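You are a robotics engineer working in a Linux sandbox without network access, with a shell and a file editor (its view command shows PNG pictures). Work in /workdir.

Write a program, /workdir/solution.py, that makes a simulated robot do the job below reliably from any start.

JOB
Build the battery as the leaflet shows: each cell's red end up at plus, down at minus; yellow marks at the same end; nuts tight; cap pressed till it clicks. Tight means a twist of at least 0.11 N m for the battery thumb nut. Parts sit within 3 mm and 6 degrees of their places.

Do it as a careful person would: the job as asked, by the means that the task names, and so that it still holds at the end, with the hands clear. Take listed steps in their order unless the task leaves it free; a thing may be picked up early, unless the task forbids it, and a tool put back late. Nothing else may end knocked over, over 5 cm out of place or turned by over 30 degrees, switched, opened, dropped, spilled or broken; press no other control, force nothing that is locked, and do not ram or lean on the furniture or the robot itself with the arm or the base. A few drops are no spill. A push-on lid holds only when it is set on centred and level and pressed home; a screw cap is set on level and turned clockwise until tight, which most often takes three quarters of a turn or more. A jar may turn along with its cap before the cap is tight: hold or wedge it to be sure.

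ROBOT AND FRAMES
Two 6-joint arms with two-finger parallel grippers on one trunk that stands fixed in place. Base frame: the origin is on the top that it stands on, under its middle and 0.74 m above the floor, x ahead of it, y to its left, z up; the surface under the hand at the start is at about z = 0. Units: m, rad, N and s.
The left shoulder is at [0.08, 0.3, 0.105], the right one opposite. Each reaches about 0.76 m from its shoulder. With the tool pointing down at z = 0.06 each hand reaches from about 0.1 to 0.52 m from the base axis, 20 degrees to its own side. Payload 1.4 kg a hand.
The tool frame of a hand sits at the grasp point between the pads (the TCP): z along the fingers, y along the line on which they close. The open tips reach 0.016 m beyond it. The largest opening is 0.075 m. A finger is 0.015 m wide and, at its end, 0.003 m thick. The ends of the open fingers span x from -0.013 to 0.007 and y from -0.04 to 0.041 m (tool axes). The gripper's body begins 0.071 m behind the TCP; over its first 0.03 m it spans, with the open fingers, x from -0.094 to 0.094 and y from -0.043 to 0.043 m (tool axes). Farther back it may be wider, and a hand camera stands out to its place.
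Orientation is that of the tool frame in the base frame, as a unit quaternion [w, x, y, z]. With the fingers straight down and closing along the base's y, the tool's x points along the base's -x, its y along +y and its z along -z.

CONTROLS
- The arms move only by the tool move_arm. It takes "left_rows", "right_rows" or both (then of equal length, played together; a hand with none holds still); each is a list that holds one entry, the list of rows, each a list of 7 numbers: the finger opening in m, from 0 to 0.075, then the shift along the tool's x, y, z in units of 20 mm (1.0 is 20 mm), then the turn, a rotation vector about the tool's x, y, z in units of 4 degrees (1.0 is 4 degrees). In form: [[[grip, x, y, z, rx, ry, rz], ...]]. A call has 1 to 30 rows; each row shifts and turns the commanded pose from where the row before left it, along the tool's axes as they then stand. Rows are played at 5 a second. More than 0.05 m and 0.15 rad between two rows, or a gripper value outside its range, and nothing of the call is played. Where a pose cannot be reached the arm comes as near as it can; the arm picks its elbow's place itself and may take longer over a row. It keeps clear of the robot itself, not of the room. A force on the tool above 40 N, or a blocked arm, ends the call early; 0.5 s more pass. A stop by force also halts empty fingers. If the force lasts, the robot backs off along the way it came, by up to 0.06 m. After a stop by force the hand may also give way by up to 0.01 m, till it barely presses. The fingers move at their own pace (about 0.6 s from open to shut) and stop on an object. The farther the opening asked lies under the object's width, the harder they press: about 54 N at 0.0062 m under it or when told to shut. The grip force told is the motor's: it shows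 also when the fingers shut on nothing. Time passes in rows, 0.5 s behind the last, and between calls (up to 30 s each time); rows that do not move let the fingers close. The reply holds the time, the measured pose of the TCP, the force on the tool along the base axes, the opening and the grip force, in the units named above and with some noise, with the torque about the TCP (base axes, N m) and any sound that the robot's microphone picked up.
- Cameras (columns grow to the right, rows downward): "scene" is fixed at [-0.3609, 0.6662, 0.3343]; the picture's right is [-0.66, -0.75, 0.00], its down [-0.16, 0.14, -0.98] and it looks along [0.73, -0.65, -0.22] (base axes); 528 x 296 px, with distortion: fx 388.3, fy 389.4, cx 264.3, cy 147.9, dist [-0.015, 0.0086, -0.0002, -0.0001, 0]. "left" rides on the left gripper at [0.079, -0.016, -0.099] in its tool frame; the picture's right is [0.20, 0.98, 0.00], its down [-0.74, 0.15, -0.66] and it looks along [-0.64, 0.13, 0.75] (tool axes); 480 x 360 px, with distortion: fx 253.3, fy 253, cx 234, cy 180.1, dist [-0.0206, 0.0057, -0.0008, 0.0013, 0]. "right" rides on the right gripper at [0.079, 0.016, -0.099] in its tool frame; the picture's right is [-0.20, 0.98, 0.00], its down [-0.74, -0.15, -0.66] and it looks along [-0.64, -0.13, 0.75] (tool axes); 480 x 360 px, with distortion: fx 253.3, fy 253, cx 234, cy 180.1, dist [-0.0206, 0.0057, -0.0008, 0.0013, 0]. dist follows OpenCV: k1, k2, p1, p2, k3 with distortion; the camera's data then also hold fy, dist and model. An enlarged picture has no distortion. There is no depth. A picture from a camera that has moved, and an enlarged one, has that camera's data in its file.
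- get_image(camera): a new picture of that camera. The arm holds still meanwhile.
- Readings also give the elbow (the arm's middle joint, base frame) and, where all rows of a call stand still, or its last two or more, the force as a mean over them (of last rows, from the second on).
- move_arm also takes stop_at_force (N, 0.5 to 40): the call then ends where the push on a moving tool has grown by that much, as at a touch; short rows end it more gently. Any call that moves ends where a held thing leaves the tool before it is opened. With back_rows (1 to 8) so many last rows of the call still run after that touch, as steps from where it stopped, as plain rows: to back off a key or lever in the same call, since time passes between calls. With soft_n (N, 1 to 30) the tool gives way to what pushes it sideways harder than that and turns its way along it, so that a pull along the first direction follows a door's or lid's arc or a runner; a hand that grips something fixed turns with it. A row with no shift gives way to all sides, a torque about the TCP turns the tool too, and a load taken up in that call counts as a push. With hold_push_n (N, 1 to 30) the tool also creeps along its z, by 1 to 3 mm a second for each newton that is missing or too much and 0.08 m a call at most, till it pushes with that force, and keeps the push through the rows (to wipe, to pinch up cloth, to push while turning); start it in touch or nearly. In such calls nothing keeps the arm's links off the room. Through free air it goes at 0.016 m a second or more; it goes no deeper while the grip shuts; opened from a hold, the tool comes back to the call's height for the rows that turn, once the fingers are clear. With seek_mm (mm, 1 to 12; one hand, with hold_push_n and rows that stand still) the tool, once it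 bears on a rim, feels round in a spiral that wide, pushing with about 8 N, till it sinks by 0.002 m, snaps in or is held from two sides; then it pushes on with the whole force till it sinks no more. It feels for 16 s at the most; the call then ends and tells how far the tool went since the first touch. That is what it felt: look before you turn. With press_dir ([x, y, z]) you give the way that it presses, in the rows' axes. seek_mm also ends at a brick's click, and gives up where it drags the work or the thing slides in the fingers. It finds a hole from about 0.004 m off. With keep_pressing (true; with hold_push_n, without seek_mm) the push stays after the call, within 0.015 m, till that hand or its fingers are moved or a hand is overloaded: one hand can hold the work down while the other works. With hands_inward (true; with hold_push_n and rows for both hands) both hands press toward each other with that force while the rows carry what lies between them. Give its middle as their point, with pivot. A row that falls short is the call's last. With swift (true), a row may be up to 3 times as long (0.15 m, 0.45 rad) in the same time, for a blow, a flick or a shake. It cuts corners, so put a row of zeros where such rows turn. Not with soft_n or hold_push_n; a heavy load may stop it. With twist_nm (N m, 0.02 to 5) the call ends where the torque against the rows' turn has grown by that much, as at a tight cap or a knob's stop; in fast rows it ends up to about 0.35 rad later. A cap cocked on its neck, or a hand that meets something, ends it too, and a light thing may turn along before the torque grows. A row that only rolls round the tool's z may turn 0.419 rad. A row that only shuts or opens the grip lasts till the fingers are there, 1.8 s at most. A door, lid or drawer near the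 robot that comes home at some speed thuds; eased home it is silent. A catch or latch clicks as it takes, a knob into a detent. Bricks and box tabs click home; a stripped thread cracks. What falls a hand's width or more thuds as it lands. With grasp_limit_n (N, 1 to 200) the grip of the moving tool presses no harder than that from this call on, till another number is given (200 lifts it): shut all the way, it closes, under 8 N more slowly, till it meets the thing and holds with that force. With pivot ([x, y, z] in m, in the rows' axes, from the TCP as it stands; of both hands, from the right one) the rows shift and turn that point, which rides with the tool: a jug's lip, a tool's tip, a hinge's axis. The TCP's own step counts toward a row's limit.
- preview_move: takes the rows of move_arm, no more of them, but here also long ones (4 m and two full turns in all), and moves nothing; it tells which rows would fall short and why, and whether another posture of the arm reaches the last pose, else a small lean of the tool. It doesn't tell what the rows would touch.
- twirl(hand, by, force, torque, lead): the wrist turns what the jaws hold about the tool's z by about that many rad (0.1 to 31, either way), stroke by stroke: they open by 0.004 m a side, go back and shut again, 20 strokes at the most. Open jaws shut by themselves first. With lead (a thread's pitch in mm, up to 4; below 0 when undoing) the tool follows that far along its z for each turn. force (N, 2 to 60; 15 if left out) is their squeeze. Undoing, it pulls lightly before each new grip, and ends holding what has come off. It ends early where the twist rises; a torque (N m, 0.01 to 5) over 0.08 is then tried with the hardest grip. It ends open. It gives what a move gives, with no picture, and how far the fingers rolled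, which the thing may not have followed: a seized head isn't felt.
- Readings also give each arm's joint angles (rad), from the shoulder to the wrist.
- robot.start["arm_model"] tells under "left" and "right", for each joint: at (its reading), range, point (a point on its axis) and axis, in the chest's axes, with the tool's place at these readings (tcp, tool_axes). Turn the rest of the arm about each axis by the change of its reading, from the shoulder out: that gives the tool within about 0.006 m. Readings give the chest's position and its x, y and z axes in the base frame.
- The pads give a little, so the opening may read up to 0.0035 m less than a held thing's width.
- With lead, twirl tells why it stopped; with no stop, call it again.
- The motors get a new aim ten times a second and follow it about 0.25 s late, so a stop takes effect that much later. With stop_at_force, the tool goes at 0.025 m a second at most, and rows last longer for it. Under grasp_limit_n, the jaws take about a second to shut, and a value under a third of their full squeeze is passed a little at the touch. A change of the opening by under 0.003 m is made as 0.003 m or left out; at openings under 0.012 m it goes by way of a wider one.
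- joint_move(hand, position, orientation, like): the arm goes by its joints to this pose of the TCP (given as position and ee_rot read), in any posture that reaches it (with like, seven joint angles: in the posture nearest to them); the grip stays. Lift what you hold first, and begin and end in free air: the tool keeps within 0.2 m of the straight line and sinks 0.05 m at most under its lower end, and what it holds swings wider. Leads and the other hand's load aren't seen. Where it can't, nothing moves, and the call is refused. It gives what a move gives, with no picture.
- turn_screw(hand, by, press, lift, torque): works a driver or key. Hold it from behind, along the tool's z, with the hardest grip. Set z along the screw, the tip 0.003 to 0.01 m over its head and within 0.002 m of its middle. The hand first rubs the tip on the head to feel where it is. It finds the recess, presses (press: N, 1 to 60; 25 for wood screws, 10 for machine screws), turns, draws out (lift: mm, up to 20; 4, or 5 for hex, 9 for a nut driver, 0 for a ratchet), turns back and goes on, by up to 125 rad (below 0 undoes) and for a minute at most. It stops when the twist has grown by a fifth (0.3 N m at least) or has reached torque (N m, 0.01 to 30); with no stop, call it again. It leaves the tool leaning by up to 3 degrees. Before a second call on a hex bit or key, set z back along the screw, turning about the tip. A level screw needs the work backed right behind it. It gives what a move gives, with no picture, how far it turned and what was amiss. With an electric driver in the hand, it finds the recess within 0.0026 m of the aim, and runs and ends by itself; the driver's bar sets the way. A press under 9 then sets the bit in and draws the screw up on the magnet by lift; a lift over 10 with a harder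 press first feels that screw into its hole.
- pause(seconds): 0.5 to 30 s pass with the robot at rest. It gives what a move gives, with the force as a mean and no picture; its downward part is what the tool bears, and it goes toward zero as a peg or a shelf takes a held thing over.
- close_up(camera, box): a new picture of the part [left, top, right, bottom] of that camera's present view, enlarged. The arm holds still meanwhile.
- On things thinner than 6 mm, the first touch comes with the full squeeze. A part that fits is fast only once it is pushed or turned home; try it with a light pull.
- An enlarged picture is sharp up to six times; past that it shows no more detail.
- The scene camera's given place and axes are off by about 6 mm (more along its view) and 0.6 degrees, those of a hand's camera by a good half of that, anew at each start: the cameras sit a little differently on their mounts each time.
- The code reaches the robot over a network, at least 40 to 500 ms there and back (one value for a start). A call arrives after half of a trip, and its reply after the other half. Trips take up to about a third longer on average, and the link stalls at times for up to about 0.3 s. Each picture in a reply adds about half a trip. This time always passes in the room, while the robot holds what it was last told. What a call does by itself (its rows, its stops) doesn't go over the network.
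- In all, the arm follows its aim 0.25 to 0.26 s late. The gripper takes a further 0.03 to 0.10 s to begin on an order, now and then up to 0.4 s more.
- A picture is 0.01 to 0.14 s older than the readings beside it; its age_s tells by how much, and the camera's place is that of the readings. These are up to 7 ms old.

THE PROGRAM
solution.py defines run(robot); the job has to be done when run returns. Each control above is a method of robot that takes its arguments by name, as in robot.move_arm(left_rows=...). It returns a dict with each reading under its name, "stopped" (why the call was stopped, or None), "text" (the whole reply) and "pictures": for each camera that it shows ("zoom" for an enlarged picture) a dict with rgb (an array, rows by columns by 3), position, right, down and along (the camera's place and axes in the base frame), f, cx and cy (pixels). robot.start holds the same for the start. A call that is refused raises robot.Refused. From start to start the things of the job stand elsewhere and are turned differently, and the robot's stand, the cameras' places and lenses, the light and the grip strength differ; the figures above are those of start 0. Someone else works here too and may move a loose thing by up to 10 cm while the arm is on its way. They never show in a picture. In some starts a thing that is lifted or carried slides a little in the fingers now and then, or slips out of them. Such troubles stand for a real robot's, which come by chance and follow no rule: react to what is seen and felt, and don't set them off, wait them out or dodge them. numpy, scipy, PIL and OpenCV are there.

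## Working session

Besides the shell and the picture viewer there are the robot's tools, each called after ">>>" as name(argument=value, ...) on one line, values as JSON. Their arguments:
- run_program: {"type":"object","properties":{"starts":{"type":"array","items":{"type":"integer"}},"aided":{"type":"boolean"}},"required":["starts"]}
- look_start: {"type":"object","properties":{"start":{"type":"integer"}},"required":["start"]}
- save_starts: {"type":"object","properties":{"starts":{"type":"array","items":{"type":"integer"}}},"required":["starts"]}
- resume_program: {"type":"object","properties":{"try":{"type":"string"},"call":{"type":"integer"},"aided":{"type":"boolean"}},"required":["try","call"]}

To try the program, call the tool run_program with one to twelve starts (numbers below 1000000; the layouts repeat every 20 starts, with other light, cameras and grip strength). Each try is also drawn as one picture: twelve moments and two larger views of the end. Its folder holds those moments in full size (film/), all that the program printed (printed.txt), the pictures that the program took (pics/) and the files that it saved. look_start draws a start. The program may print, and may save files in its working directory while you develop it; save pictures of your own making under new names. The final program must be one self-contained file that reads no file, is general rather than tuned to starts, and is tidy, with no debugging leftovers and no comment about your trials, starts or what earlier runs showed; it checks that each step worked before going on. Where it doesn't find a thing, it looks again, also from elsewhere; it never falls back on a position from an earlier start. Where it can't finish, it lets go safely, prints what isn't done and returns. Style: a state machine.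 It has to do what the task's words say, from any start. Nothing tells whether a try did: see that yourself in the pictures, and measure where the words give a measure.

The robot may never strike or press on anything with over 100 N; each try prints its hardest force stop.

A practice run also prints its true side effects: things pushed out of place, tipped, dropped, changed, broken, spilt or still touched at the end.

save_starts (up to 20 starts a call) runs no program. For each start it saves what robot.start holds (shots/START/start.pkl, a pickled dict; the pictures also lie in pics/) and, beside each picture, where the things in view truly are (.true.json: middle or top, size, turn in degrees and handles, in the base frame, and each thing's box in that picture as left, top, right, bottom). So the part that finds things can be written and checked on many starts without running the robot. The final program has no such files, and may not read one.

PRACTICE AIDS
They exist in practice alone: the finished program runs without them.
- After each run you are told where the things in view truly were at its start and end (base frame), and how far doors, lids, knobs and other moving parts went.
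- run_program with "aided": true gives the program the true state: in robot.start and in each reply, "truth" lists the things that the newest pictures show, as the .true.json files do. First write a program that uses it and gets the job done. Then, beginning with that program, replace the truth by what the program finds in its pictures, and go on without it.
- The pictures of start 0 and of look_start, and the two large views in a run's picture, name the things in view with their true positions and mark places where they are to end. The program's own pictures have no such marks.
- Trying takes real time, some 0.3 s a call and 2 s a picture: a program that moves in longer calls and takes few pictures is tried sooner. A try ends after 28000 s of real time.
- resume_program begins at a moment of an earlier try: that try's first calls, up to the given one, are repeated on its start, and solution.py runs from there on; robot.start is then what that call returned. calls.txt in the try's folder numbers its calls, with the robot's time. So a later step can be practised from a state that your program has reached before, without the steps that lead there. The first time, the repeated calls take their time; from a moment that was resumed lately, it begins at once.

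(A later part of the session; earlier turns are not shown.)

```bash
cd /workdir && cat src/s4_arm.py src/s7_hands.py
```

```text
# ---------------------------------------------------------------------------------------------
# The arms: kinematics, calibration and plain moves

JOINTS = [0, 1, 3, 4, 5, 6]
LINK_MASSES = np.array([1.47, 0.98, 0.47, 0.4, 0.7])
RAISED = np.array([-0.5, 1.8, 1.5, math.pi / 2, 0])
ROW_UNITS = np.r_[[0.02] * 3, [4 * DEG] * 3]
STIFFNESS = 1100
JOINT_STIFFNESS = np.array([80, 80, 80, 10, 10, 10])
SPIRAL_PITCH = 0.8 * MM

# What the calibration estimates for each arm, and how far each value is expected from zero.
OFFSETS, FLEX, PLAY, BASE, MOUNT = slice(0, 6), slice(6, 12), slice(12, 18), slice(18, 24), slice(24, 30)
ERROR_SPREAD = np.r_[np.array([2, 1, 1, 3.5, 2, 2]) * DEG, np.array([0.001, 0.15, 0.3, 0.4, 0.7, 0.001]) * DEG,
                     np.array([0.12, 0.03, 0.05, 0.05, 0.05, 0.05]) * DEG, spread((10, 8, 6), 1), spread(4, 0.4)]
PLAY_WIDTH = 0.15 * DEG


class Arm:
    """One arm.  Its poses are true ones: the readings with the calibrated errors taken out."""

    def __init__(self, link, side):
        self.link, self.side = link, side
        start = link.reading
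        model, chest = start['arm_model'][side], np.array(start['chest position'])
        self.rest = np.array(model['at'])[JOINTS]
        self.limits = np.array(model['range'])[JOINTS]
        self.points = np.array(model['point'])[JOINTS] + chest
        self.axes = unit(np.array(model['axis'])[JOINTS])
        self.tool = frame_of_axes(*model['tool_axes'], np.array(model['tcp']) + chest)
        tool, self.upright_points, axes = (a[0] for a in self.chain([0, 0, 0, 0, math.pi / 2, 0]))
        self.signs = np.sign([axes[0, 2], axes[4, 0], axes[5, 2]])
        self.wrist = np.r_[self.upright_points[5, :2], self.upright_points[4, 2]] - tool[:3, 3]
        self.wrist_length = self.upright_points[4, 2] - self.upright_points[3, 2]
        self.foot = self.points[0] * (1, 1, 0)
        picture = start['pictures'][side]
        self.lens = picture['f'], np.array([picture['cx'], picture['cy']]), np.array(picture['rgb'].shape[1::-1])
        camera = frame_of_axes(picture['right'], picture['down'], picture['along'], picture['position'])
        self.mount = inverse(self.read_pose) @ camera
        self.errors = np.zeros(len(ERROR_SPREAD))
        self.tint = np.zeros(3, np.float32)
        self.grip = FULL_GAP
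        self.trailing = self.joints
        self.home = np.r_[self.joints[0], RAISED]
        self.held = self.hold = self.first_hold = self.width = None
        self.barred = []

    @property
    def read_pose(self):
        w, x, y, z = self.link.reading[self.side + '_ee_rot']
        return frame(self.link.reading[self.side + '_position'], Rotation.from_quat([x, y, z, w]).as_rotvec())

    @property
    def joints(self):
        return np.array(self.link.reading[self.side + '_joint angles'])[JOINTS]

    @property
    def gap(self):
        return self.link.reading[self.side + '_finger_gap']

    @property
    def twist(self):
        """The torque against a clockwise turn, with the joints' friction in it."""
        return self.link.reading[self.side + '_torque'][2]

    @property
    def slack(self):
        """Where each joint stands in its play, from -1 to 1."""
        return (self.joints - self.trailing) / PLAY_WIDTH

    @property
    def pose(self):
        return self.error(self.joints, self.slack) @ self.read_pose

    @property
    def camera(self):
        """The camera's pose in the tool frame."""
        return nudged(self.mount, self.errors[MOUNT])

    def note_reading(self):
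        self.trailing = np.clip(self.trailing, self.joints - PLAY_WIDTH, self.joints + PLAY_WIDTH)
        if self.held:
            self.held.pose = self.pose @ self.hold

    def chain(self, joints):
        """Tool poses, joint points and joint axes for rows of joint angles."""
        joints = np.atleast_2d(joints)
        turns = frame(turn=(joints - self.rest)[..., None] * self.axes)
        turns[..., :3, 3] = self.points - (turns[..., :3, :3] @ self.points[..., None])[..., 0]
        pose = np.tile(np.eye(4), (len(joints), 1, 1))
        points, axes = [], []
        for k in range(6):
            points.append(apply(pose, self.points[k]))
            axes.append(pose[:, :3, :3] @ self.axes[k])
            pose = pose @ turns[:, k]
        return pose @ self.tool, np.stack(points, 1), np.stack(axes, 1)

    def nominal_joints(self, poses):
        """Joint angles for read poses, and the angle left to the nearest limit (below 0: no reach)."""
        upright = self.upright_points
        wrist = apply(poses, self.wrist) - self.foot
        swing = np.arctan2(wrist[:, 1], wrist[:, 0])
        turn = (spin(-swing) @ poses)[:, :3, :3]
        pitch = np.arctan2(turn[:, 0, 2], turn[:, 2, 2]) % (2 * math.pi)
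        side = -np.arcsin(np.clip(turn[:, 1, 2], -1, 1))
        roll = np.arctan2(turn[:, 1, 0], turn[:, 1, 1])
        out = length(wrist[:, :2]) - self.wrist_length * np.sin(pitch) - (upright[1, 0] - upright[0, 0])
        up = wrist[:, 2] - self.wrist_length * np.cos(pitch) - upright[1, 2]
        upper, fore = length(upright[2] - upright[1]), upright[3] - upright[2]
        cosine = (out ** 2 + up ** 2 - upper ** 2 - fore @ fore) / (2 * upper * length(fore))
        bend = np.arccos(np.clip(cosine, -1, 1))
        shoulder = np.arctan2(out, up) - np.arctan2(length(fore) * np.sin(bend), upper + length(fore) * cosine)
        elbow = bend - math.atan2(fore[0], fore[2])
        joints = np.c_[self.signs[0] * swing, shoulder, elbow, pitch - shoulder - elbow,
                       math.pi / 2 + self.signs[1] * side, self.signs[2] * roll]
        room = np.minimum(joints - self.limits[:, 0], self.limits[:, 1] - joints).min(1)
        return joints, np.minimum(room, bend - 0.3)

    def error(self, joints, slack=0.0, errors=None):
        """What carries the read tool pose to the true one: joint offsets, sag, play and the stand's lean."""
        errors = self.errors if errors is None else errors
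        tool, points, axes = self.chain(joints)
        centres = np.stack([points[:, 1:3].mean(1), points[:, 2:4].mean(1), points[:, 3:5].mean(1),
                            points[:, 5], apply(tool, (-0.044, 0, -0.09))], 1)
        weights = -9.8 * LINK_MASSES * (np.arange(1, 6) >= np.arange(6)[:, None])
        levers = np.cross(centres[:, None] - points[:, :, None], EZ)
        load = np.einsum('njlk,njk,jl->nj', levers, axes, weights)
        true = self.chain(joints + errors[OFFSETS] + errors[FLEX] * load + errors[PLAY] * slack)[0]
        result = nudged(frame(self.foot), errors[BASE]) @ frame(-self.foot) @ true @ inverse(tool)
        return result if np.ndim(joints) == 2 else result[0]

    def solve(self, poses):
        """Joint angles, room to the limits and the poses to command, for true poses."""
        poses = commands = np.reshape(poses, (-1, 4, 4))
        for _ in range(2):
            commands = inverse(self.error(self.nominal_joints(commands)[0])) @ poses
        return *self.nominal_joints(commands), commands

    def pushing(self, joints, push):
        """The poses to command so that the soft joints stay at their angles and the tool pushes straight down."""
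        tool, points, axes = self.chain(joints)
        levers = np.cross(axes, tool[:, None, :3, 3] - points)[..., 2]
        return self.chain(joints - np.reshape(push, (-1, 1)) * levers / JOINT_STIFFNESS)[0]

    def spheres(self, joints):
        """True tool poses, and spheres along the upper arm, forearm and wrist."""
        tool, points, _ = self.chain(joints)
        error = self.error(np.atleast_2d(joints))
        centres = [points[:, a] + t * (points[:, a + 1] - points[:, a])
                   for a, stations in ((1, (0, 0.25, 0.5, 0.75, 1)), (2, (0.25, 0.5, 0.75, 1)), (3, (1,)))
                   for t in stations]
        centres = np.stack(centres + [points[:, 5], apply(tool, self.wrist)], 1)
        return error @ tool, centres, np.array([0.05] * 5 + [0.045] * 4 + [0.05, 0.04, 0.04])

    def rows(self, start, end, step, turn):
        """Rows that shift and turn the commanded pose as from one pose straight to another."""
        way = change(start, end)
        count = max(1, math.ceil(length(way[:3]) / step), math.ceil(length(way[3:]) / turn))
        shifts = way[:3] @ frame(turn=np.outer(np.arange(count) / count, way[3:]))[:, :3, :3]
        return [[self.grip, *(np.r_[shift, way[3:]] / count / ROW_UNITS).tolist()] for shift in shifts]

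    def still(self, count=1):
        return [[self.grip] + [0.0] * 6] * count

    def rows_through(self, poses):
        return [row for start, end in zip(poses, poses[1:]) for row in self.rows(start, end, 0.04, 0.149)]

    def shift_push(self, joints, start, end):
        """Changes the downward push of a tool that bears on something at these joint angles."""
        pushes = np.linspace(start, end, 1 + math.ceil(abs(end - start) / 8))
        self.move(self.rows_through(self.pushing(np.tile(joints, (len(pushes), 1)), pushes)))

    def play(self, rows, **options):
        """Plays rows; gives the reason if they were stopped.  Poses that the robot shuns are barred."""
        goal = self.pose
        for row in rows:
            goal = nudged(goal, row[1:] * ROW_UNITS)
        for first in range(0, len(rows), 30):
            batch = {self.side + '_rows': [rows[first:first + 30]]}
            reply = self.link.call('move_arm', **batch, **options)
            if reply['stopped']:
                return reply['stopped']
            if 'out of reach' in reply['text'] and np.any(np.abs(change(self.pose, goal)) > spread(12, 8)):
                self.barred += [self.pose, goal]
                return 'kept from its goal'
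        return None

    def move(self, rows):
        stopped = self.play(rows)
        if stopped:
            raise Setback(f'the {self.side} arm was {stopped}')

    def follow(self, path):
        """Moves along straight lines in joint space."""
        rows, last = [], self.read_pose
        for start, end in zip(path, path[1:]):
            count = 1 + int(np.abs(end - start).max() / 0.02)
            poses = self.chain(np.linspace(start, end, count + 1)[1:])[0]
            for pose, after in zip(poses, [*poses[1:], None]):
                if after is None or np.any(length(change(last, after).reshape(2, 3)) > (0.04, 0.145)):
                    rows += self.rows(last, pose, 0.045, 0.148)
                    last = pose
            rows += self.still()
        self.move(rows)

    def glide(self, pose, step=0.01):
        """Moves the command in a straight line by what the tool lacks of a pose."""
        if self.solve(pose)[1][0] < 0:
            raise Setback(f'the {self.side} arm cannot reach far enough')
        self.move(self.rows(self.pose, pose, step, 0.08))

    def settle(self, pose, tolerance=1 * MM, tries=3):
        """Brings the tool to a pose in free air, as closely as friction allows."""
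        for _ in range(tries):
            self.glide(pose)
            if length(self.pose[:3, 3] - pose[:3, 3]) < tolerance:
                return

    def steer_down(self, pose, stride=2 * MM):
        """Sinks to a pose in free air by short steps; joints that keep moving take corrections best."""
        for _ in range(3 + int((self.pose[2, 3] - pose[2, 3]) / stride)):
            height = self.pose[2, 3] - pose[2, 3]
            if height < 0.7 * MM:
                return
            self.glide(shifted(pose, max(height - stride, 0) * EZ))

    def feel_round(self, reach):
        """Slides a part that bears on a rim round in a widening spiral; gives whether it has found its hole."""
        start, offset = self.pose, np.zeros(3)
        for radius in np.arange(1.5 * MM, reach, SPIRAL_PITCH):
            turns = np.linspace(0, 1, 21)[1:]
            ring = (radius + SPIRAL_PITCH * turns)[:, None] * spin(2 * math.pi * turns)[:, :3, 0]
            for arc in np.split(ring, 2):
                self.move(self.rows_through(shifted(start, np.r_[[offset], arc])))
                offset, moved = arc[-1], self.pose[:3, 3] - start[:3, 3]
                if moved[2] < -0.9 * MM:
                    self.glide(shifted(self.pose, (moved - offset) * (1, 1, 0)))
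                    return True
        self.glide(shifted(self.pose, -offset))
        return False

    def sink(self, depth, force, beyond=0.0, reach=0.0):
        """Sinks by a depth and a little beyond, or till it presses with a force; gives the depth left.

        Where it is held up early, it feels round as far as the reach.
        """
        goal, spare, searches = self.pose[2, 3] - depth, force / STIFFNESS, 3 if reach else 0
        while depth + beyond > 0.5 * MM:
            if spare > 0.8 * MM:
                stride = min(depth + beyond + 0.3 * MM, spare, 0.008)
                self.glide(shifted(self.pose, -stride * EZ), 2.5 * MM)
                spare -= stride
            elif searches and depth > 1.1 * MM:
                searches = searches - 1 if self.feel_round(reach) else 0
            else:
                break
            spare += depth - (self.pose[2, 3] - goal)
            depth = self.pose[2, 3] - goal
        return depth

    def rise(self, height):
        """Goes straight up by a height, or as far as the arm can."""
        heights = np.linspace(0, height, 12)
        room = self.solve(shifted(self.pose, np.outer(heights, EZ)))[1]
        reached = heights[np.argmin(np.r_[room[1:] > min(room[0], 0) - 2 * DEG, False])]
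        self.play(self.rows(self.pose, shifted(self.pose, reached * EZ), 6 * MM, 1))

    def ease(self):
        """Takes back a downward push."""
        for _ in range(4):
            push = self.link.reading[self.side + '_contact_force'][2]
            if push < 3:
                return
            self.move(self.rows(self.pose, shifted(self.pose, (push - 1.5) / STIFFNESS * EZ), 0.01, 1) + self.still(2))

    def set_grip(self, gap, **options):
        self.grip = float(np.clip(gap, 0, FULL_GAP))
        self.play(self.still(2), **options)


class Link:
    """The robot, with its latest readings."""

    def __init__(self, robot):
        self.robot, self.reading = robot, robot.start
        self.clicks = 0
        self.arms = [Arm(self, 'left'), Arm(self, 'right')]

    def call(self, control, **arguments):
        try:
            reply = getattr(self.robot, control)(**arguments)
        except self.robot.Refused as refusal:
            raise Setback(f'{control} was refused: {refusal}')
        self.clicks += 'click' in reply['text']
        if 'left_position' in reply:
            self.reading = reply
            for arm in self.arms:
                arm.note_reading()
        return reply


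class Calibration:
    """Kalman filter over both arms' errors and the cradle's place, fed by sightings of the cradle."""

    def __init__(self, arms):
        self.arms = arms
        self.state = np.zeros(2 * len(ERROR_SPREAD) + 3)
        self.covariance = np.diag(np.r_[ERROR_SPREAD, ERROR_SPREAD, 1, 1, 1] ** 2)

    @staticmethod
    def cradle_pose(state):
        return frame((state[-3], state[-2], 0), (0, 0, state[-1]))

    def forget_place(self, pose):
        """The cradle may have moved; the pose is where it seems to be now."""
        self.state[-3:] = *pose[:2, 3], heading(pose)
        self.covariance[-3:] = self.covariance[:, -3:] = 0
        self.covariance[-3:, -3:] = np.diag([0.1, 0.1, 0.3]) ** 2

    def update(self, view, fit):
        """Takes in one fit of the cradle, unless it disagrees with what is known."""
        arm = view.arm
        own = self.arms.index(arm) * len(ERROR_SPREAD) + np.arange(len(ERROR_SPREAD))

        def predict(state):
            errors = state[own]
            camera = arm.error(view.joints, view.slack, errors) @ view.read_pose @ nudged(arm.mount, errors[MOUNT])
            return change(fit.pivot, view.pose @ inverse(camera) @ self.cradle_pose(state) @ inverse(fit.pose) @ fit.pivot)

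        state, slopes = self.state, np.zeros((6, len(self.state)))
        for _ in range(3):
            miss = predict(state)
            for index in (*own, -3, -2, -1):
                slopes[:, index] = (predict(state + 1e-5 * (np.arange(len(state)) == index % len(state))) - miss) / 1e-5
            jitter = slopes[:, own[MOUNT]] * spread(0.3, 0.1)
            scatter = slopes @ self.covariance @ slopes.T + 2 * fit.covariance + jitter @ jitter.T
            gain = self.covariance @ slopes.T @ np.linalg.inv(scatter)
            surprise = slopes @ (state - self.state) - miss
            state = self.state + gain @ surprise
        if surprise @ np.linalg.solve(scatter, surprise) > 40:
            return False
        self.state, self.covariance = state, self.covariance - gain @ scatter @ gain.T
        for arm, errors in zip(self.arms, state[:-3].reshape(2, -1)):
            arm.errors = errors
        return True


# ---------------------------------------------------------------------------------------------
# Taking things, setting them down and turning them

class Stroke:
    """A turn of the hand, under a push that keeps the work from turning along.

    It goes by legs of so many rows, each row by the pace, and ends where it meets the twist.
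    """

    def __init__(self, angle, pace=0.141, leg=30, push=0, twist=5):
        self.angle, self.pace, self.leg, self.push, self.twist = angle, pace, leg, push, twist


WIND_BACK = Stroke(-4.2)
START = Stroke(4.2, twist=0.18)
RUN = Stroke(4.2, leg=5, push=20, twist=0.15)
CREEP = Stroke(1.0, 0.01, leg=25, push=22, twist=0.3)
IDLE_TWIST = 0.1


class Hands:
    def __init__(self, room, eyes):
        self.room, self.eyes = room, eyes

    def go(self, arm, tool):
        (joints,), (room,), _ = arm.solve(tool)
        if room < 0:
            raise Setback(f'the {arm.side} arm cannot reach far enough')
        self.room.give_way_to(arm)
        self.room.travel(arm, joints)

    def grip(self, arm, thing, width, opening):
        arm.set_grip(0)
        if not width - 4.5 * MM < arm.gap < width + 2 * MM:
            self.let_go(arm, opening)
            raise Setback(f'the fingers missed the {thing.kind.name}')

    def take(self, thing, stance):
        """Looks at a thing from just above, grips it, lifts it and measures how it is held."""
        arm, planned = stance.arm, thing.pose
        arm.set_grip(stance.opening)
        self.go(arm, backed_off(stance.tool))
        self.eyes.track(arm, thing)
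        tool = thing.kind.alike(thing.pose, planned) @ inverse(planned) @ stance.tool
        if np.any(np.abs(change(stance.tool, tool)) > spread(8, 8)):
            raise Setback(f'the {thing.kind.name} lies otherwise than was thought')
        arm.settle(backed_off(tool, 0.014), 2 * MM, 2)
        arm.glide(backed_off(tool, 0.005))
        arm.settle(tool, 0.8 * MM, 2)
        self.grip(arm, thing, stance.width, stance.opening)
        arm.held, arm.width = thing, stance.width
        arm.hold = arm.first_hold = inverse(arm.pose) @ thing.pose
        arm.glide(shifted(arm.pose, (LIFT + 2 * MM) * EZ), 0.007)
        self.check_hold(arm)

    def feel_hold(self, arm):
        """Makes sure that a thing is still held; if it has slipped out, it is to be searched for."""
        thing = arm.held
        arm.play(arm.still(3))
        if arm.gap < 3 * MM:
            arm.held = None
            self.room.things.remove(thing)
            raise Setback(f'the {thing.kind.name} has slipped out of the fingers')

    def check_hold(self, arm):
        self.feel_hold(arm)
        self.eyes.measure_hold(arm)

    def let_go(self, arm, opening, distance=BACK_OFF):
        """Opens in two stages, so that a round thing comes to rest between the fingers, and backs off."""
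        arm.ease()
        if arm.held and opening > arm.gap + 8 * MM:
            arm.set_grip(arm.gap + 4 * MM)
            arm.play(arm.still(3))
        arm.held = None
        arm.set_grip(opening)
        arm.play(arm.still(3))
        arm.settle(backed_off(arm.pose, distance), 5 * MM, 2)

    def clear(self, arm):
        """Lifts a hand straight out of the work, with what it carries but nothing else."""
        if arm.grip == 0 and not arm.held:
            arm.set_grip(arm.gap + 0.008)
        if arm.held:
            self.feel_hold(arm)
        lowest = self.room.arm_clearance(arm, arm.joints)[1][0]
        if lowest < CLUTTER_TOP:
            arm.rise(CLUTTER_TOP + 0.01 - lowest)

    def set_down(self, stance):
        arm, thing = stance.arm, stance.arm.held
        self.go(arm, shifted(stance.tool, LIFT * EZ))
        self.check_hold(arm)
        place = thing.kind.alike(stance.place.pose, thing.pose)
        tool = place @ inverse(arm.hold)
        arm.settle(shifted(tool, 0.012 * EZ), 2 * MM, 2)
        arm.glide(shifted(tool, 0.005 * EZ))
        arm.sink(arm.pose[2, 3] - tool[2, 3], 4.5, beyond=4 * MM)
        place[:2, 3] += arm.pose[:2, 3] - tool[:2, 3]
        self.let_go(arm, stance.opening)
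        thing.pose = place

    def turn(self, arm, axis, stroke, build):
        """Turns the hand clockwise round an upright axis, as far as it can go in a stroke.

        Gives the angle turned, and whether it met the twist or the build turned along.
        """
        start = arm.pose
        angles = np.linspace(0, stroke.angle, 1 + math.ceil(abs(stroke.angle) / stroke.pace))
        joints, room, _ = arm.solve(turned_about(axis, angles) @ start)
        free = (room > JOINT_MARGIN) & (self.room.arm_clearance(arm, joints, build)[0] > 0.004).all(1)
        count = np.argmin(np.r_[free[1:], False])
        commands = arm.pushing(joints, stroke.push)
        arm.shift_push(joints[0], 0, stroke.push)
        done, stopped, resisted = 0, None, False
        while done < count and not resisted:
            first, done = done, min(done + stroke.leg, count)
            stopped = arm.play(arm.rows_through(commands[first:done + 1]), twist_nm=stroke.twist)
            resisted = bool(stopped) or arm.twist > stroke.twist + IDLE_TWIST
            if stroke is CREEP or stroke is RUN and resisted:
                resisted |= self.eyes.has_turned_along(arm, build, axis, angles[done - first])
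        if not stopped:
            arm.shift_push(joints[done], stroke.push, 0)
        arm.ease()
        if stopped and 'torque grew' not in stopped:
            raise Setback(f'the {arm.side} arm was {stopped}')
        half = angles[done] / 2
        return half - heading(spin(half) @ arm.pose @ inverse(start)), resisted
```

```bash
cd /workdir && cat src/s5_room.py
```

```text
# ---------------------------------------------------------------------------------------------
# The room: what stands where, and how to move without touching it

HORIZON = 0.08
CLUTTER_TOP = 0.105
JOINT_WEIGHTS = np.array([1.5, 1.5, 1.2, 0.7, 0.7, 0.5])
JOINT_MARGIN = 2.5 * DEG
MAST = np.array([(0, 0, 0.02, 0.044), (0, 0, 0.07, 0.034),
                 *[(0.02 - z / 4, 0, z, 0.024) for z in np.arange(0.11, 0.5, 0.03)]])
DOWN = frame(turn=(0, math.pi, 0))


class Room:
    def __init__(self, arms):
        self.arms = arms
        self.things = []
        self.screens = []
        self.doubt = 0.05

    def of_kind(self, *kinds):
        return [thing for thing in self.things if thing.kind in kinds]

    def besides(self, *things):
        return [thing for thing in self.things + self.screens if thing not in things]

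    def landing(self, eye, ray):
        """Where a ray meets the top of a plate, a tray's floor or the table."""
        for thing in sorted(self.of_kind(COVER, HOLDER, KIT_TRAY, CELL_TRAY), key=lambda thing: -thing.middle[2]):
            level = TRAY_FLOOR if thing.kind in (KIT_TRAY, CELL_TRAY) else thing.middle[2] + thing.kind.middle[2]
            point = on_level(eye, ray, level)
            if np.all(np.abs(apply(inverse(thing.pose), point)[:2]) < thing.kind.high[:2]):
                return point
        return on_level(eye, ray)

    def clearance(self, centres, radii, skip=(), floor=True):
        """Least distance from the table and the things, for each of several sets of spheres."""
        shape = centres.shape[:2]
        points, radii = centres.reshape(-1, 3), np.broadcast_to(radii, shape).ravel()
        bottoms = points[:, 2] - radii
        gaps = np.minimum(bottoms if floor else np.inf + bottoms, HORIZON)
        low = np.flatnonzero(bottoms < CLUTTER_TOP + 0.03)
        low_points, low_radii = points[low], radii[low]
        for thing in self.besides(*skip):
            if thing in self.screens:
                gaps = np.minimum(gaps, thing.distance(points) - radii - 0.005)
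            else:
                reach = length(thing.kind.high - thing.kind.middle) + 0.03
                near = low[((low_points - thing.middle) ** 2).sum(1) < (reach + low_radii) ** 2]
                gaps[near] = np.minimum(gaps[near], thing.distance(points[near]) - radii[near])
        return gaps.reshape(shape).min(1)

    def other(self, arm):
        return self.arms[arm is self.arms[0]]

    def robot_clearance(self, arm, tools, centres, radii, parked=False):
        """Least distance of an arm from the mast, its own foot and the other arm, as it is or parked."""
        other = self.other(arm)
        tool, its_centres, its_radii = other.spheres(other.home if parked else other.joints)
        fixed = np.vstack([MAST, np.c_[its_centres[0], its_radii],
                           np.c_[apply(tool[0], HAND_BULK[:, :3]), HAND_BULK[:, 3]],
                           *[np.r_[each.foot + (-0.02, 0, 0.045), 0.085] for each in self.arms]])
        hand = apply(tools, HAND_BULK[:, :3])
        moving = np.concatenate([hand, centres[:, 3:]], axis=1)
        gaps = length(moving[:, :, None] - fixed[:, :3]) - fixed[:, 3] - np.r_[HAND_BULK[:, 3], radii[3:]][:, None]
        own = length(hand[:, :, None] - centres[:, None, :3]) - HAND_BULK[:, 3:] - 0.035
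        barred = [2 * length(hand - apply(pose, HAND_BULK[:, :3])).max(1) - 0.07 for pose in arm.barred]
        return np.min([gaps.min((1, 2)), own.min((1, 2)), *barred], axis=0)

    def arm_clearance(self, arm, joints, skip=()):
        """Least distances of an arm with its load from the things and from the robot, its lowest point, its place."""
        tools, centres, radii = arm.spheres(joints)
        spheres = hand_spheres(arm.gap)
        if arm.held:
            load = apply(arm.hold, arm.held.kind.hull)
            spheres = np.r_[spheres, np.c_[load, np.zeros(len(load))]]
        hand = apply(tools, spheres[:, :3])
        gaps = np.c_[np.minimum(self.clearance(hand, spheres[:, 3], [arm.held, *skip]),
                                self.clearance(centres[:, 1:], radii[1:], [arm.held])),
                     self.robot_clearance(arm, tools, centres, radii)]
        return gaps, (hand[..., 2] - spheres[:, 3]).min(1), tools[:, :3, 3]

    def is_roomy(self, gaps):
        return (gaps > (0.015 + self.doubt, 0.02)).all(1)

    def route(self, arm, goal, ceiling):
        """Joint waypoints that keep clear of things and, away from both ends, above the ceiling."""
        ends = np.array([arm.joints, goal])
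        end_gaps, end_lows, end_places = self.arm_clearance(arm, ends)

        def is_clear(joints):
            gaps, lows, places = self.arm_clearance(arm, joints)
            away = places[:, None] - end_places
            wanted = np.minimum((end_gaps - 0.002 + 0.25 * length(away)[..., None]).min(1), (0.01 + self.doubt, 0.015))
            height = np.minimum((end_lows - 0.02 + length(away[..., :2])).min(1), ceiling)
            return (gaps >= wanted).all(1) & (lows >= height)

        def line_is_clear(start, end):
            count = 2 + int(np.abs((end - start) * JOINT_WEIGHTS).max() / 0.03)
            return is_clear(np.linspace(start, end, count)).all()

        if line_is_clear(*ends):
            return list(ends)
        shares = np.clip(RANDOM.uniform(-0.5, 1.5, (400, 1)), 0, 1)
        nodes = ends[0] + shares * (ends[1] - ends[0]) + RANDOM.normal(size=(400, 6)) * RANDOM.uniform(0.05, 0.5, (400, 1))
        nodes = np.clip(nodes, arm.limits[:, 0] + JOINT_MARGIN, arm.limits[:, 1] - JOINT_MARGIN)
        nodes = nodes[(np.abs(nodes[:, 4] - math.pi / 2) < 1.3) & (nodes[:, 2] < 2.6)]
        gaps, lows, _ = self.arm_clearance(arm, nodes)
        nodes = np.r_[ends, nodes[self.is_roomy(gaps) & (lows > ceiling + 0.01)][:90]]
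        costs = length((nodes[:, None] - nodes) * JOINT_WEIGHTS) + 0.2
        checked = {}
        for _ in range(400):
            distances, previous = dijkstra(costs, indices=1, return_predecessors=True)
            if np.isinf(distances[0]):
                break
            path = [0]
            while path[-1] != 1:
                path.append(previous[path[-1]])
            for edge in zip(path, path[1:]):
                if edge not in checked:
                    checked[edge] = line_is_clear(*nodes[list(edge)])
                if not checked[edge]:
                    costs[edge] = costs[edge[::-1]] = np.inf
                    break
            else:
                return list(nodes[path])
        return None

    def travel(self, arm, goal):
        """Takes an arm to joint angles, high over the work if there is such a way."""
        path = self.route(arm, goal, CLUTTER_TOP) or self.route(arm, goal, 0.0)
        if not path:
            raise Setback(f'there is no free way for the {arm.side} arm')
        arm.follow(path)

    def park(self, arm):
        if np.abs(arm.joints - arm.home).max() > 0.05:
            self.travel(arm, arm.home)

    def give_way_to(self, arm):
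        self.park(self.other(arm))


# ---------------------------------------------------------------------------------------------
# Looking for things

PARTS = {CELL: 6, HOLDER: 1, COVER: 1, BLOCK: 1, BAR: 2, CAP: 1, NUT: 2}
SURE = {CAP: 0.75, NUT: 0.45}
FLOOR_CELL = 0.004
FLOOR_GRID = np.stack(np.meshgrid(np.arange(-0.3, 1.1, FLOOR_CELL), np.arange(-1, 1, FLOOR_CELL), [0.0],
                                  indexing='ij'), -1)[:, :, 0]


def match_on_floor(inner_map, outer_map, size, turns, open_behind=False):
    """Pose of the rectangle that best fills with the inner map and is bordered by the outer one."""
    half = int((length(np.array(size)) / 2 + 0.03) / FLOOR_CELL)
    offsets = np.stack(np.meshgrid(*[np.arange(-half, half + 1) * FLOOR_CELL] * 2, indexing='ij'), -1)
    best = -np.inf, None
    for turn in turns:
        local = offsets @ spin(turn)[:2, :2]
        over = (np.abs(local) - np.array(size) / 2).max(-1)
        inner = (over < 0) * np.where(over > -0.025, 1, 0.3)
        outer = (over > 0) & (over < 0.025) & ~(open_behind & (local[..., 0] > size[0] / 4))
        scores = sum(cv2.filter2D(image, -1, (mask / mask.sum()).astype(np.float32), borderType=cv2.BORDER_CONSTANT)
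                     for image, mask in ((inner_map, inner), (outer_map, outer))) / 2
        cell = np.unravel_index(scores.argmax(), scores.shape)
        if scores[cell] > best[0]:
            best = scores[cell], frame(FLOOR_GRID[cell], (0, 0, turn))
    return best[1]


class Eyes:
    """Takes pictures with the hand cameras and keeps the room up to date."""

    def __init__(self, link, room):
        self.link, self.room, self.arms = link, room, link.arms
        self.calibration = Calibration(self.arms)
        self.wide_views = []
        self.green = None
        self.mirages = []

    def shoot(self, arm, points=None):
        """A picture of the whole view, or enlarged round some points."""
        focal, centre, size = arm.lens
        width, middle = size[0], size / 2
        if points is not None:
            local = apply(inverse(arm.pose @ arm.camera), points)
            pixels = np.clip(focal * local[:, :2] / np.maximum(local[:, 2:], 0.02) + centre, 0, size)
            width = np.clip((np.ptp(pixels, axis=0) * size[0] / size).max() + 12, size[0] / 6, size[0])
            middle = (pixels.min(0) + pixels.max(0)) / 2
        box = math.ceil(width / 4) * 4 * size / size[0]
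        corner = np.clip(middle - box / 2, 0, size - box).astype(int)
        reply = self.link.call('close_up', camera=arm.side, box=[int(v) for v in (*corner, *(corner + box))])
        view = View(arm, reply['pictures']['zoom'])
        if points is None:
            self.wide_views.append(view)
        return view

    def framed(self, arm, tools, points):
        """Share of the points that lie in the picture and clear of the fingers, for each tool pose."""
        focal, centre, size = arm.lens
        in_tool = apply(inverse(tools), points)
        local = apply(inverse(arm.camera), in_tool)
        pixels = focal * local[..., :2] / np.maximum(local[..., 2:], 1e-3) + centre
        share = cast(arm.camera[:3, 3], in_tool.reshape(-1, 3), [(frame(), hand_hulls(arm.gap))])[0]
        return (np.all((pixels > 8) & (pixels < size - 8), axis=-1) & (share.reshape(len(tools), -1) > 1)).mean(1)

    def unhidden(self, eye, points, skip):
        bodies = [(thing.pose, thing.kind.bulk) for thing in self.room.besides(*skip)]
        return cast(eye, points, bodies)[0] > 0.97

    def viewpoints(self, arm, points, distances, count=3000):
        """Random postures, high over the work, from which the arm's camera sees the points."""
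        focal, centre, size = arm.lens
        tilts = RANDOM.normal(size=(count, 3)) * (0.45, 0.45, 0)
        tools = frame(turn=tilts) @ spin(RANDOM.uniform(0, 2 * math.pi, count)) @ DOWN
        pixels = RANDOM.uniform((0.15, 0.1), (0.85, 0.5), (count, 2)) * size
        rays = unit(np.c_[(pixels - centre) / focal, np.ones(count)]) * RANDOM.uniform(*distances, (count, 1))
        tools[:, :3, 3] = points.mean(0) - (tools[:, :3, :3] @ apply(arm.camera, rays)[..., None])[..., 0]
        tools = tools[tools[:, 2, 3] > CLUTTER_TOP + TIP_Z + self.room.doubt]
        joints, room, _ = arm.solve(tools)
        keep = (room > 2 * JOINT_MARGIN) & (np.abs(joints[:, 4] - math.pi / 2) < 1.1)
        if keep.any():
            gaps, lows, _ = self.room.arm_clearance(arm, joints[keep])
            keep[keep] = (self.room.is_roomy(gaps) & (lows > CLUTTER_TOP + self.room.doubt)
                          & (self.framed(arm, tools[keep], points) > 0.95))
        return joints[keep], apply(tools[keep], arm.camera[:3, 3])

    def look(self, points, skip=(), arms=None, near=0.3, avoid=(), wider=0.0):
        """An enlarged picture of some points; an arm moves if no camera sees them well.

        Avoid lists places of the camera that the new one should differ from.
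        """
        arms = [arm for arm in arms or self.arms if not arm.held]
        middle = points.mean(0)

        def faults(eyes):
            sight = eyes - middle
            repeats = sum(unit(sight) @ unit(eye - middle) > math.cos(20 * DEG) for eye in avoid)
            return 12 * np.maximum(length(sight) - near, 0) + 10 * np.maximum(0.75 - unit(sight)[:, 2], 0) + 4 * repeats

        options = []
        for arm in arms:
            eye = apply(arm.pose, arm.camera[:3, 3])
            if self.framed(arm, arm.pose[None], points)[0] > 0.95:
                options.append((faults(eye[None])[0], arm, None, eye))
        if not any(option[0] < 0.5 and self.unhidden(option[3], points, skip).mean() > 0.85 for option in options):
            for arm in arms:
                joints, eyes = self.viewpoints(arm, points, (0.16, max(near, length(middle - arm.foot))))
                costs = 0.5 + faults(eyes) + length((joints - arm.joints) * JOINT_WEIGHTS)
                options += [(costs[k], arm, joints[k], eyes[k]) for k in np.argsort(costs)[:25]]
        if not options:
            return None
        _, arm, joints, _ = min(options, key=lambda option: option[0] + 8 * (~self.unhidden(option[3], points, skip)).mean())
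        if joints is not None:
            self.room.give_way_to(arm)
            self.room.travel(arm, joints)
        return self.shoot(arm, np.r_[points, around(middle, wider)])

    def floor_map(self, test, height=0.0, favour=1):
        """From above, from -1 to 1: how surely the points at a height show where a test of the picture holds."""
        votes, total = np.zeros((2, *FLOOR_GRID.shape[:2]), np.float32)
        for view in self.wide_views:
            view.settle()
            match, seen = view.look_up(test(view), FLOOR_GRID + height * EZ)
            weight = seen * (0.3 * view.eye[2] / length(view.eye - FLOOR_GRID) ** 2) ** 2
            votes += weight * np.where(match, favour, -1)
            total += weight * np.where(match, favour, 1)
        return votes / (total + 5e-3)

    def map_fixtures(self):
        """Finds the leaflet, with the wall behind it, and the two trays."""
        green = self.green = self.floor_map(View.shows_table)
        beige = np.minimum(-green, 0.75 + 0.25 * self.floor_map(View.shows_tray))
        low = (self.floor_map(View.shows_table, 0.12) > 0.1) | (FLOOR_GRID[..., 0] < 0.15)
        tall = np.where(low, -1, -self.floor_map(View.shows_table, 0, 3)).astype(np.float32)
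        printed = self.floor_map(View.shows_print, 0.06, 2)
        stand = match_on_floor(tall + 0.5 * printed, -0.6 * tall, (LEAFLET_DEPTH, 0.42),
                               np.arange(-60, 61, 2) * DEG, open_behind=True)
        self.room.screens = [Thing(LEAFLET, stand @ frame(-LEAFLET_DEPTH / 2 * EX, -LEAFLET_SLOPE * EY)),
                             Thing(WALL, stand @ frame(LEAFLET_DEPTH / 2 * EX))]
        self.room.things = self.room.besides(*self.room.screens, *self.room.of_kind(KIT_TRAY, CELL_TRAY))
        for screen in self.room.screens:
            beige[screen.distance(FLOOR_GRID) < 0] = -1
        for kind in (KIT_TRAY, CELL_TRAY):
            tray = Thing(kind, match_on_floor(beige, green, 2 * kind.high[:2], np.arange(0, 180, 3) * DEG))
            beige[tray.distance(FLOOR_GRID) < 0.01] = -1
            self.room.things.append(tray)

    def recognise(self, view, kind, skip=()):
        """Things of a kind in a picture, leaving out the known ones and the leaflet's drawings."""
        known = self.room.besides(*skip)
        found = detect(view, kind, known, self.room.landing, self.room.doubt)
        solid = [thing for thing in known if thing.kind is not (CELL_TRAY if kind is CELL else KIT_TRAY)]
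        return [thing for thing in found if not any(thing.overlaps(other) for other in solid)]

    def calibrate(self, arm, cradle, count):
        """Shows the cradle to an arm's camera from postures that differ as much as they can."""
        self.room.give_way_to(arm)
        visited, used = [arm.joints], 0
        for _ in range(2 * count):
            outline = apply(cradle.pose, CRADLE.corners)
            joints, eyes = self.viewpoints(arm, outline, (0.2, max(0.35, length(cradle.middle - arm.foot))))
            if not len(joints):
                break
            novelty = length(joints[:, None] - np.array(visited)).min(1) - 0.25 * length(joints - arm.joints)
            best = next((k for k in np.argsort(-novelty) if unit(eyes[k] - cradle.middle)[2] > 0.45
                         and self.unhidden(eyes[k], outline, [cradle]).mean() > 0.8), 0)
            visited.append(joints[best])
            self.room.travel(arm, joints[best])
            view = self.shoot(arm, around(cradle.middle, 0.075 + 0.03 / (1 + used)))
            used += self.learn(view, cradle)
            self.shoot(arm)
            if used == count:
                return
        if used < count / 2:
            raise Setback(f'the {arm.side} camera has seen too little of the cradle')

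    def learn(self, view, cradle):
        for sighted in detect(view, CRADLE, [], on_level, 0.05)[:1]:
            fit = Fit([sighted], [view], [], frame(sighted.middle), spread(15, 5), (1.5, 1, 0.6))
            if fit.support > 0.6 and self.calibration.update(view, fit):
                cradle.pose = self.calibration.cradle_pose(self.calibration.state)
                return True
        return False

    def search_spots(self, focus):
        """Places on the table within reach, those nearest to the points of the focus first."""
        spots = FLOOR_GRID[::10, ::10].reshape(-1, 3) + 0.012 * EZ
        reach = np.min([length(spots - arm.foot) for arm in self.arms], axis=0)
        spots = spots[(reach > 0.08) & (reach < 0.7) & (spots[:, 0] > -0.1) & (length(spots) > 0.07)]
        for thing in self.room.besides(*self.room.of_kind(KIT_TRAY, CELL_TRAY)):
            spots = spots[thing.distance(spots) > 0]
        return spots[np.argsort(length(spots[:, None] - np.array(focus)).min(1))]

    def sweep(self, focus, size=0.035):
        """Pictures that cover the table bit by bit, starting at the focus, for things up to a size."""
        spots = self.search_spots(focus)
        while len(spots):
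            view = self.look(around(spots[0], size), near=0.36, wider=3 * size)
            covered = np.arange(len(spots)) == 0
            if view:
                yield view
                seen = self.unhidden(view.eye, spots, []) & (length(spots - view.eye) < 0.5)
                for offset in around(np.zeros(3), 0.63 * size):
                    seen &= view.look_up(view.free, spots + offset)[1]
                covered |= seen
            spots = spots[~covered]

    def refit_trays(self):
        for tray in self.room.of_kind(KIT_TRAY, CELL_TRAY):
            outline = apply(tray.pose, tray.kind.bulk[0].rim)
            views = sorted(self.wide_views, key=lambda view: -view.look_up(view.free, outline)[1].mean()
                           / length(view.eye - tray.middle))[:5]
            fit = Fit([tray], views, self.room.besides(tray), tray.pose, spread((15, 15, 0.2), (0.1, 0.1, 6)),
                      (12, 8, 5, 3, 2))
            if fit.support > 0.4:
                fit.accept()

    def lacking(self):
        return [kind for kind, count in PARTS.items() if len(self.room.of_kind(kind)) < count]

    def note_parts(self, view):
        """Adds the missing parts that a picture shows, once an enlarged one bears them out."""
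        for kind in self.lacking():
            for sighted in self.recognise(view, kind):
                if kind not in self.lacking() or sum(sighted.overlaps(other) for other in self.mirages) > 1:
                    continue
                close = self.shoot(view.arm, around(sighted.middle, kind.radius + 0.01))
                found = self.recognise(close, kind)
                if found and found[0].merit > SURE.get(kind, 0.55):
                    self.room.things.append(found[0])

    def search(self, focus, kinds, pictures=70):
        """Looks over the table, from the focus outward, till no part of the kinds is missing."""
        for number, view in enumerate(self.sweep(focus)):
            self.note_parts(view)
            if number == pictures or not set(kinds) & set(self.lacking()):
                return

    def refit(self, view, things, pivot, tight, loose):
        """Corrects the pose of a rigid group, with more leeway if that suits far better; gives the fit's support."""
        others = self.room.besides(*things)
        fit = Fit(things, [view], others, pivot, tight, (3, 2, 1.2, 0.8, 0.6))
        if fit.support < 0.75:
            wide = Fit(things, [view], others, pivot, loose, (8, 5, 3, 2, 1, 0.6))
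            if wide.support > max(fit.support + 0.12, 0.65):
                fit = wide
        if fit.support < 0.4 or fit.count < 20:
            return 0.0
        fit.accept()
        return fit.support

    def forget(self, thing):
        self.room.things.remove(thing)
        self.mirages.append(thing)

    def track(self, arm, thing):
        """Brings a loose thing's pose up to date from where the camera is; forgets it if it has gone."""
        view = self.shoot(arm, around(thing.middle, thing.kind.radius + 0.01))
        float_height = apply(thing.pose, thing.kind.hull)[:, 2].min() - self.room.landing(thing.middle, -EZ)[2]
        if abs(float_height) < 3 * MM:
            thing.pose = shifted(thing.pose, -float_height * EZ)
        support = self.refit(view, [thing], frame(thing.middle), spread((2.5, 2.5, 0.35), (0.7, 0.7, 4)),
                             spread((6, 6, 2), 10))
        if support > 0.7 or support > 0.5 and view.colour_score(thing.kind, thing.pose[None])[0] > 0.45:
            return
        self.forget(thing)
        self.note_parts(self.shoot(arm))
        raise Setback(f'the {thing.kind.name} is no longer where it was')

    def measure_hold(self, arm):
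        """Measures how a thing sits between the fingers: as it was gripped, unless it has plainly slid."""
        thing = arm.held
        view = self.shoot(arm, around(thing.middle, thing.kind.radius + 0.005))
        others, pads = self.room.besides(thing), view.tool @ frame((TIP_Z - 6 * MM) * EZ)
        loose = spread((3, 1.5, 4), (1.5, 12, 1.5))
        thing.pose = view.tool @ arm.first_hold
        fit = Fit([thing], [view], others, pads, spread((0.6, 1.5, 0.45), 0.8), (3, 2, 1.2, 0.8, 0.6))
        has_slid = length(fit.step[[0, 2]]) > 2 * MM
        if has_slid or fit.support < 0.75:
            slides = RANDOM.normal(size=(1500, 2, 3)) * spread((5, 0, 6), (0, 20, 0)).reshape(2, 3)
            poses = pads @ frame(slides[:, 0], slides[:, 1]) @ inverse(pads) @ thing.pose
            likely = poses[view.colour_score(thing.kind, poses, 1 * MM).argmax()]
            wide = max((Fit([Thing(thing.kind, pose)], [view], others, pads, loose, (6, 4, 3, 2, 1, 0.6))
                        for pose in (thing.pose, fit.pose, likely)), key=lambda fit: fit.support)
            if wide.support > max(fit.support + (-0.05 if has_slid else 0.12), 0.55):
                fit, arm.first_hold = wide, inverse(view.tool) @ wide.pose
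        if fit.support > 0.3:
            arm.hold = inverse(view.tool) @ fit.pose
        arm.note_reading()
        return fit

    def gauge_hold(self, arm, drop):
        """Moves a held thing along the line of sight to where a touch has shown it to be, lower by a drop."""
        sight = arm.held.middle - apply(arm.pose, arm.camera[:3, 3])
        arm.hold = arm.first_hold = inverse(arm.pose) @ shifted(arm.held.pose, -sight * drop / sight[2])
        arm.note_reading()

    def track_build(self, view, build):
        """Brings the pose of the cradle, with all that is on it, up to date; gives whether it was made out."""
        cradle = build[0]
        level = frame(cradle.pose[:3, 3] * (1, 1, 0), heading(cradle.pose) * EZ) @ inverse(cradle.pose)
        for thing in build:
            thing.pose = level @ thing.pose
        height, tilt = (0.15, 0.1) if view.arm.held and view.arm.held.kind in (HOLDER, COVER) else (0.8, 0.4)
        return self.refit(view, build, frame(cradle.middle), spread((2, 2, height), (tilt, tilt, 2)),
                          spread((8, 8, height), (tilt, tilt, 8))) > 0.5

    def has_turned_along(self, arm, build, axis, angle):
        """Looks whether the build has gone along with a turn of the hand, and brings its pose up to date."""
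        cradle, before, others = build[0], build[0].pose, self.room.besides(*build)
        view = self.shoot(arm, apply(before, CRADLE.corners))

        def support(motion):
            moved = [Thing(thing.kind, motion @ thing.pose) for thing in build]
            return Fit(moved, [view], others, frame(moved[0].middle), spread((4, 4, 1), (0.4, 0.4, 4)),
                       (4, 2, 1)).support

        motion = max(turned_about(axis, np.arange(0, angle + 3 * DEG, 7 * DEG)), key=support)
        for thing in build:
            thing.pose = motion @ thing.pose
        return not self.track_build(view, build) or heading(inverse(cradle.pose) @ before) > 4.5 * DEG

    def find_build(self, build):
        """Searches for the cradle, with all that is on it, round where it was."""
        cradle = build[0]
        places = [(thing.kind, inverse(cradle.pose) @ thing.pose) for thing in build]
        whole = Kind('battery', [solid.placed(pose) for kind, pose in places for solid in kind.solids], [], by_top=True)
        whole.anchors = [(colour, apply(pose, spot), area) for kind, pose in places
                         for colour, spot, area in kind.anchors if kind is not NUT and pose[2, 2] > 0]
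        for _, view in zip(range(12), self.sweep([cradle.middle], 0.09)):
            for found in detect(view, whole, self.room.besides(*build), on_level, self.room.doubt):
                motion = found.pose @ inverse(cradle.pose)
                for thing in build:
                    thing.pose = motion @ thing.pose
                return
        raise Setback('the cradle was not found again')
```

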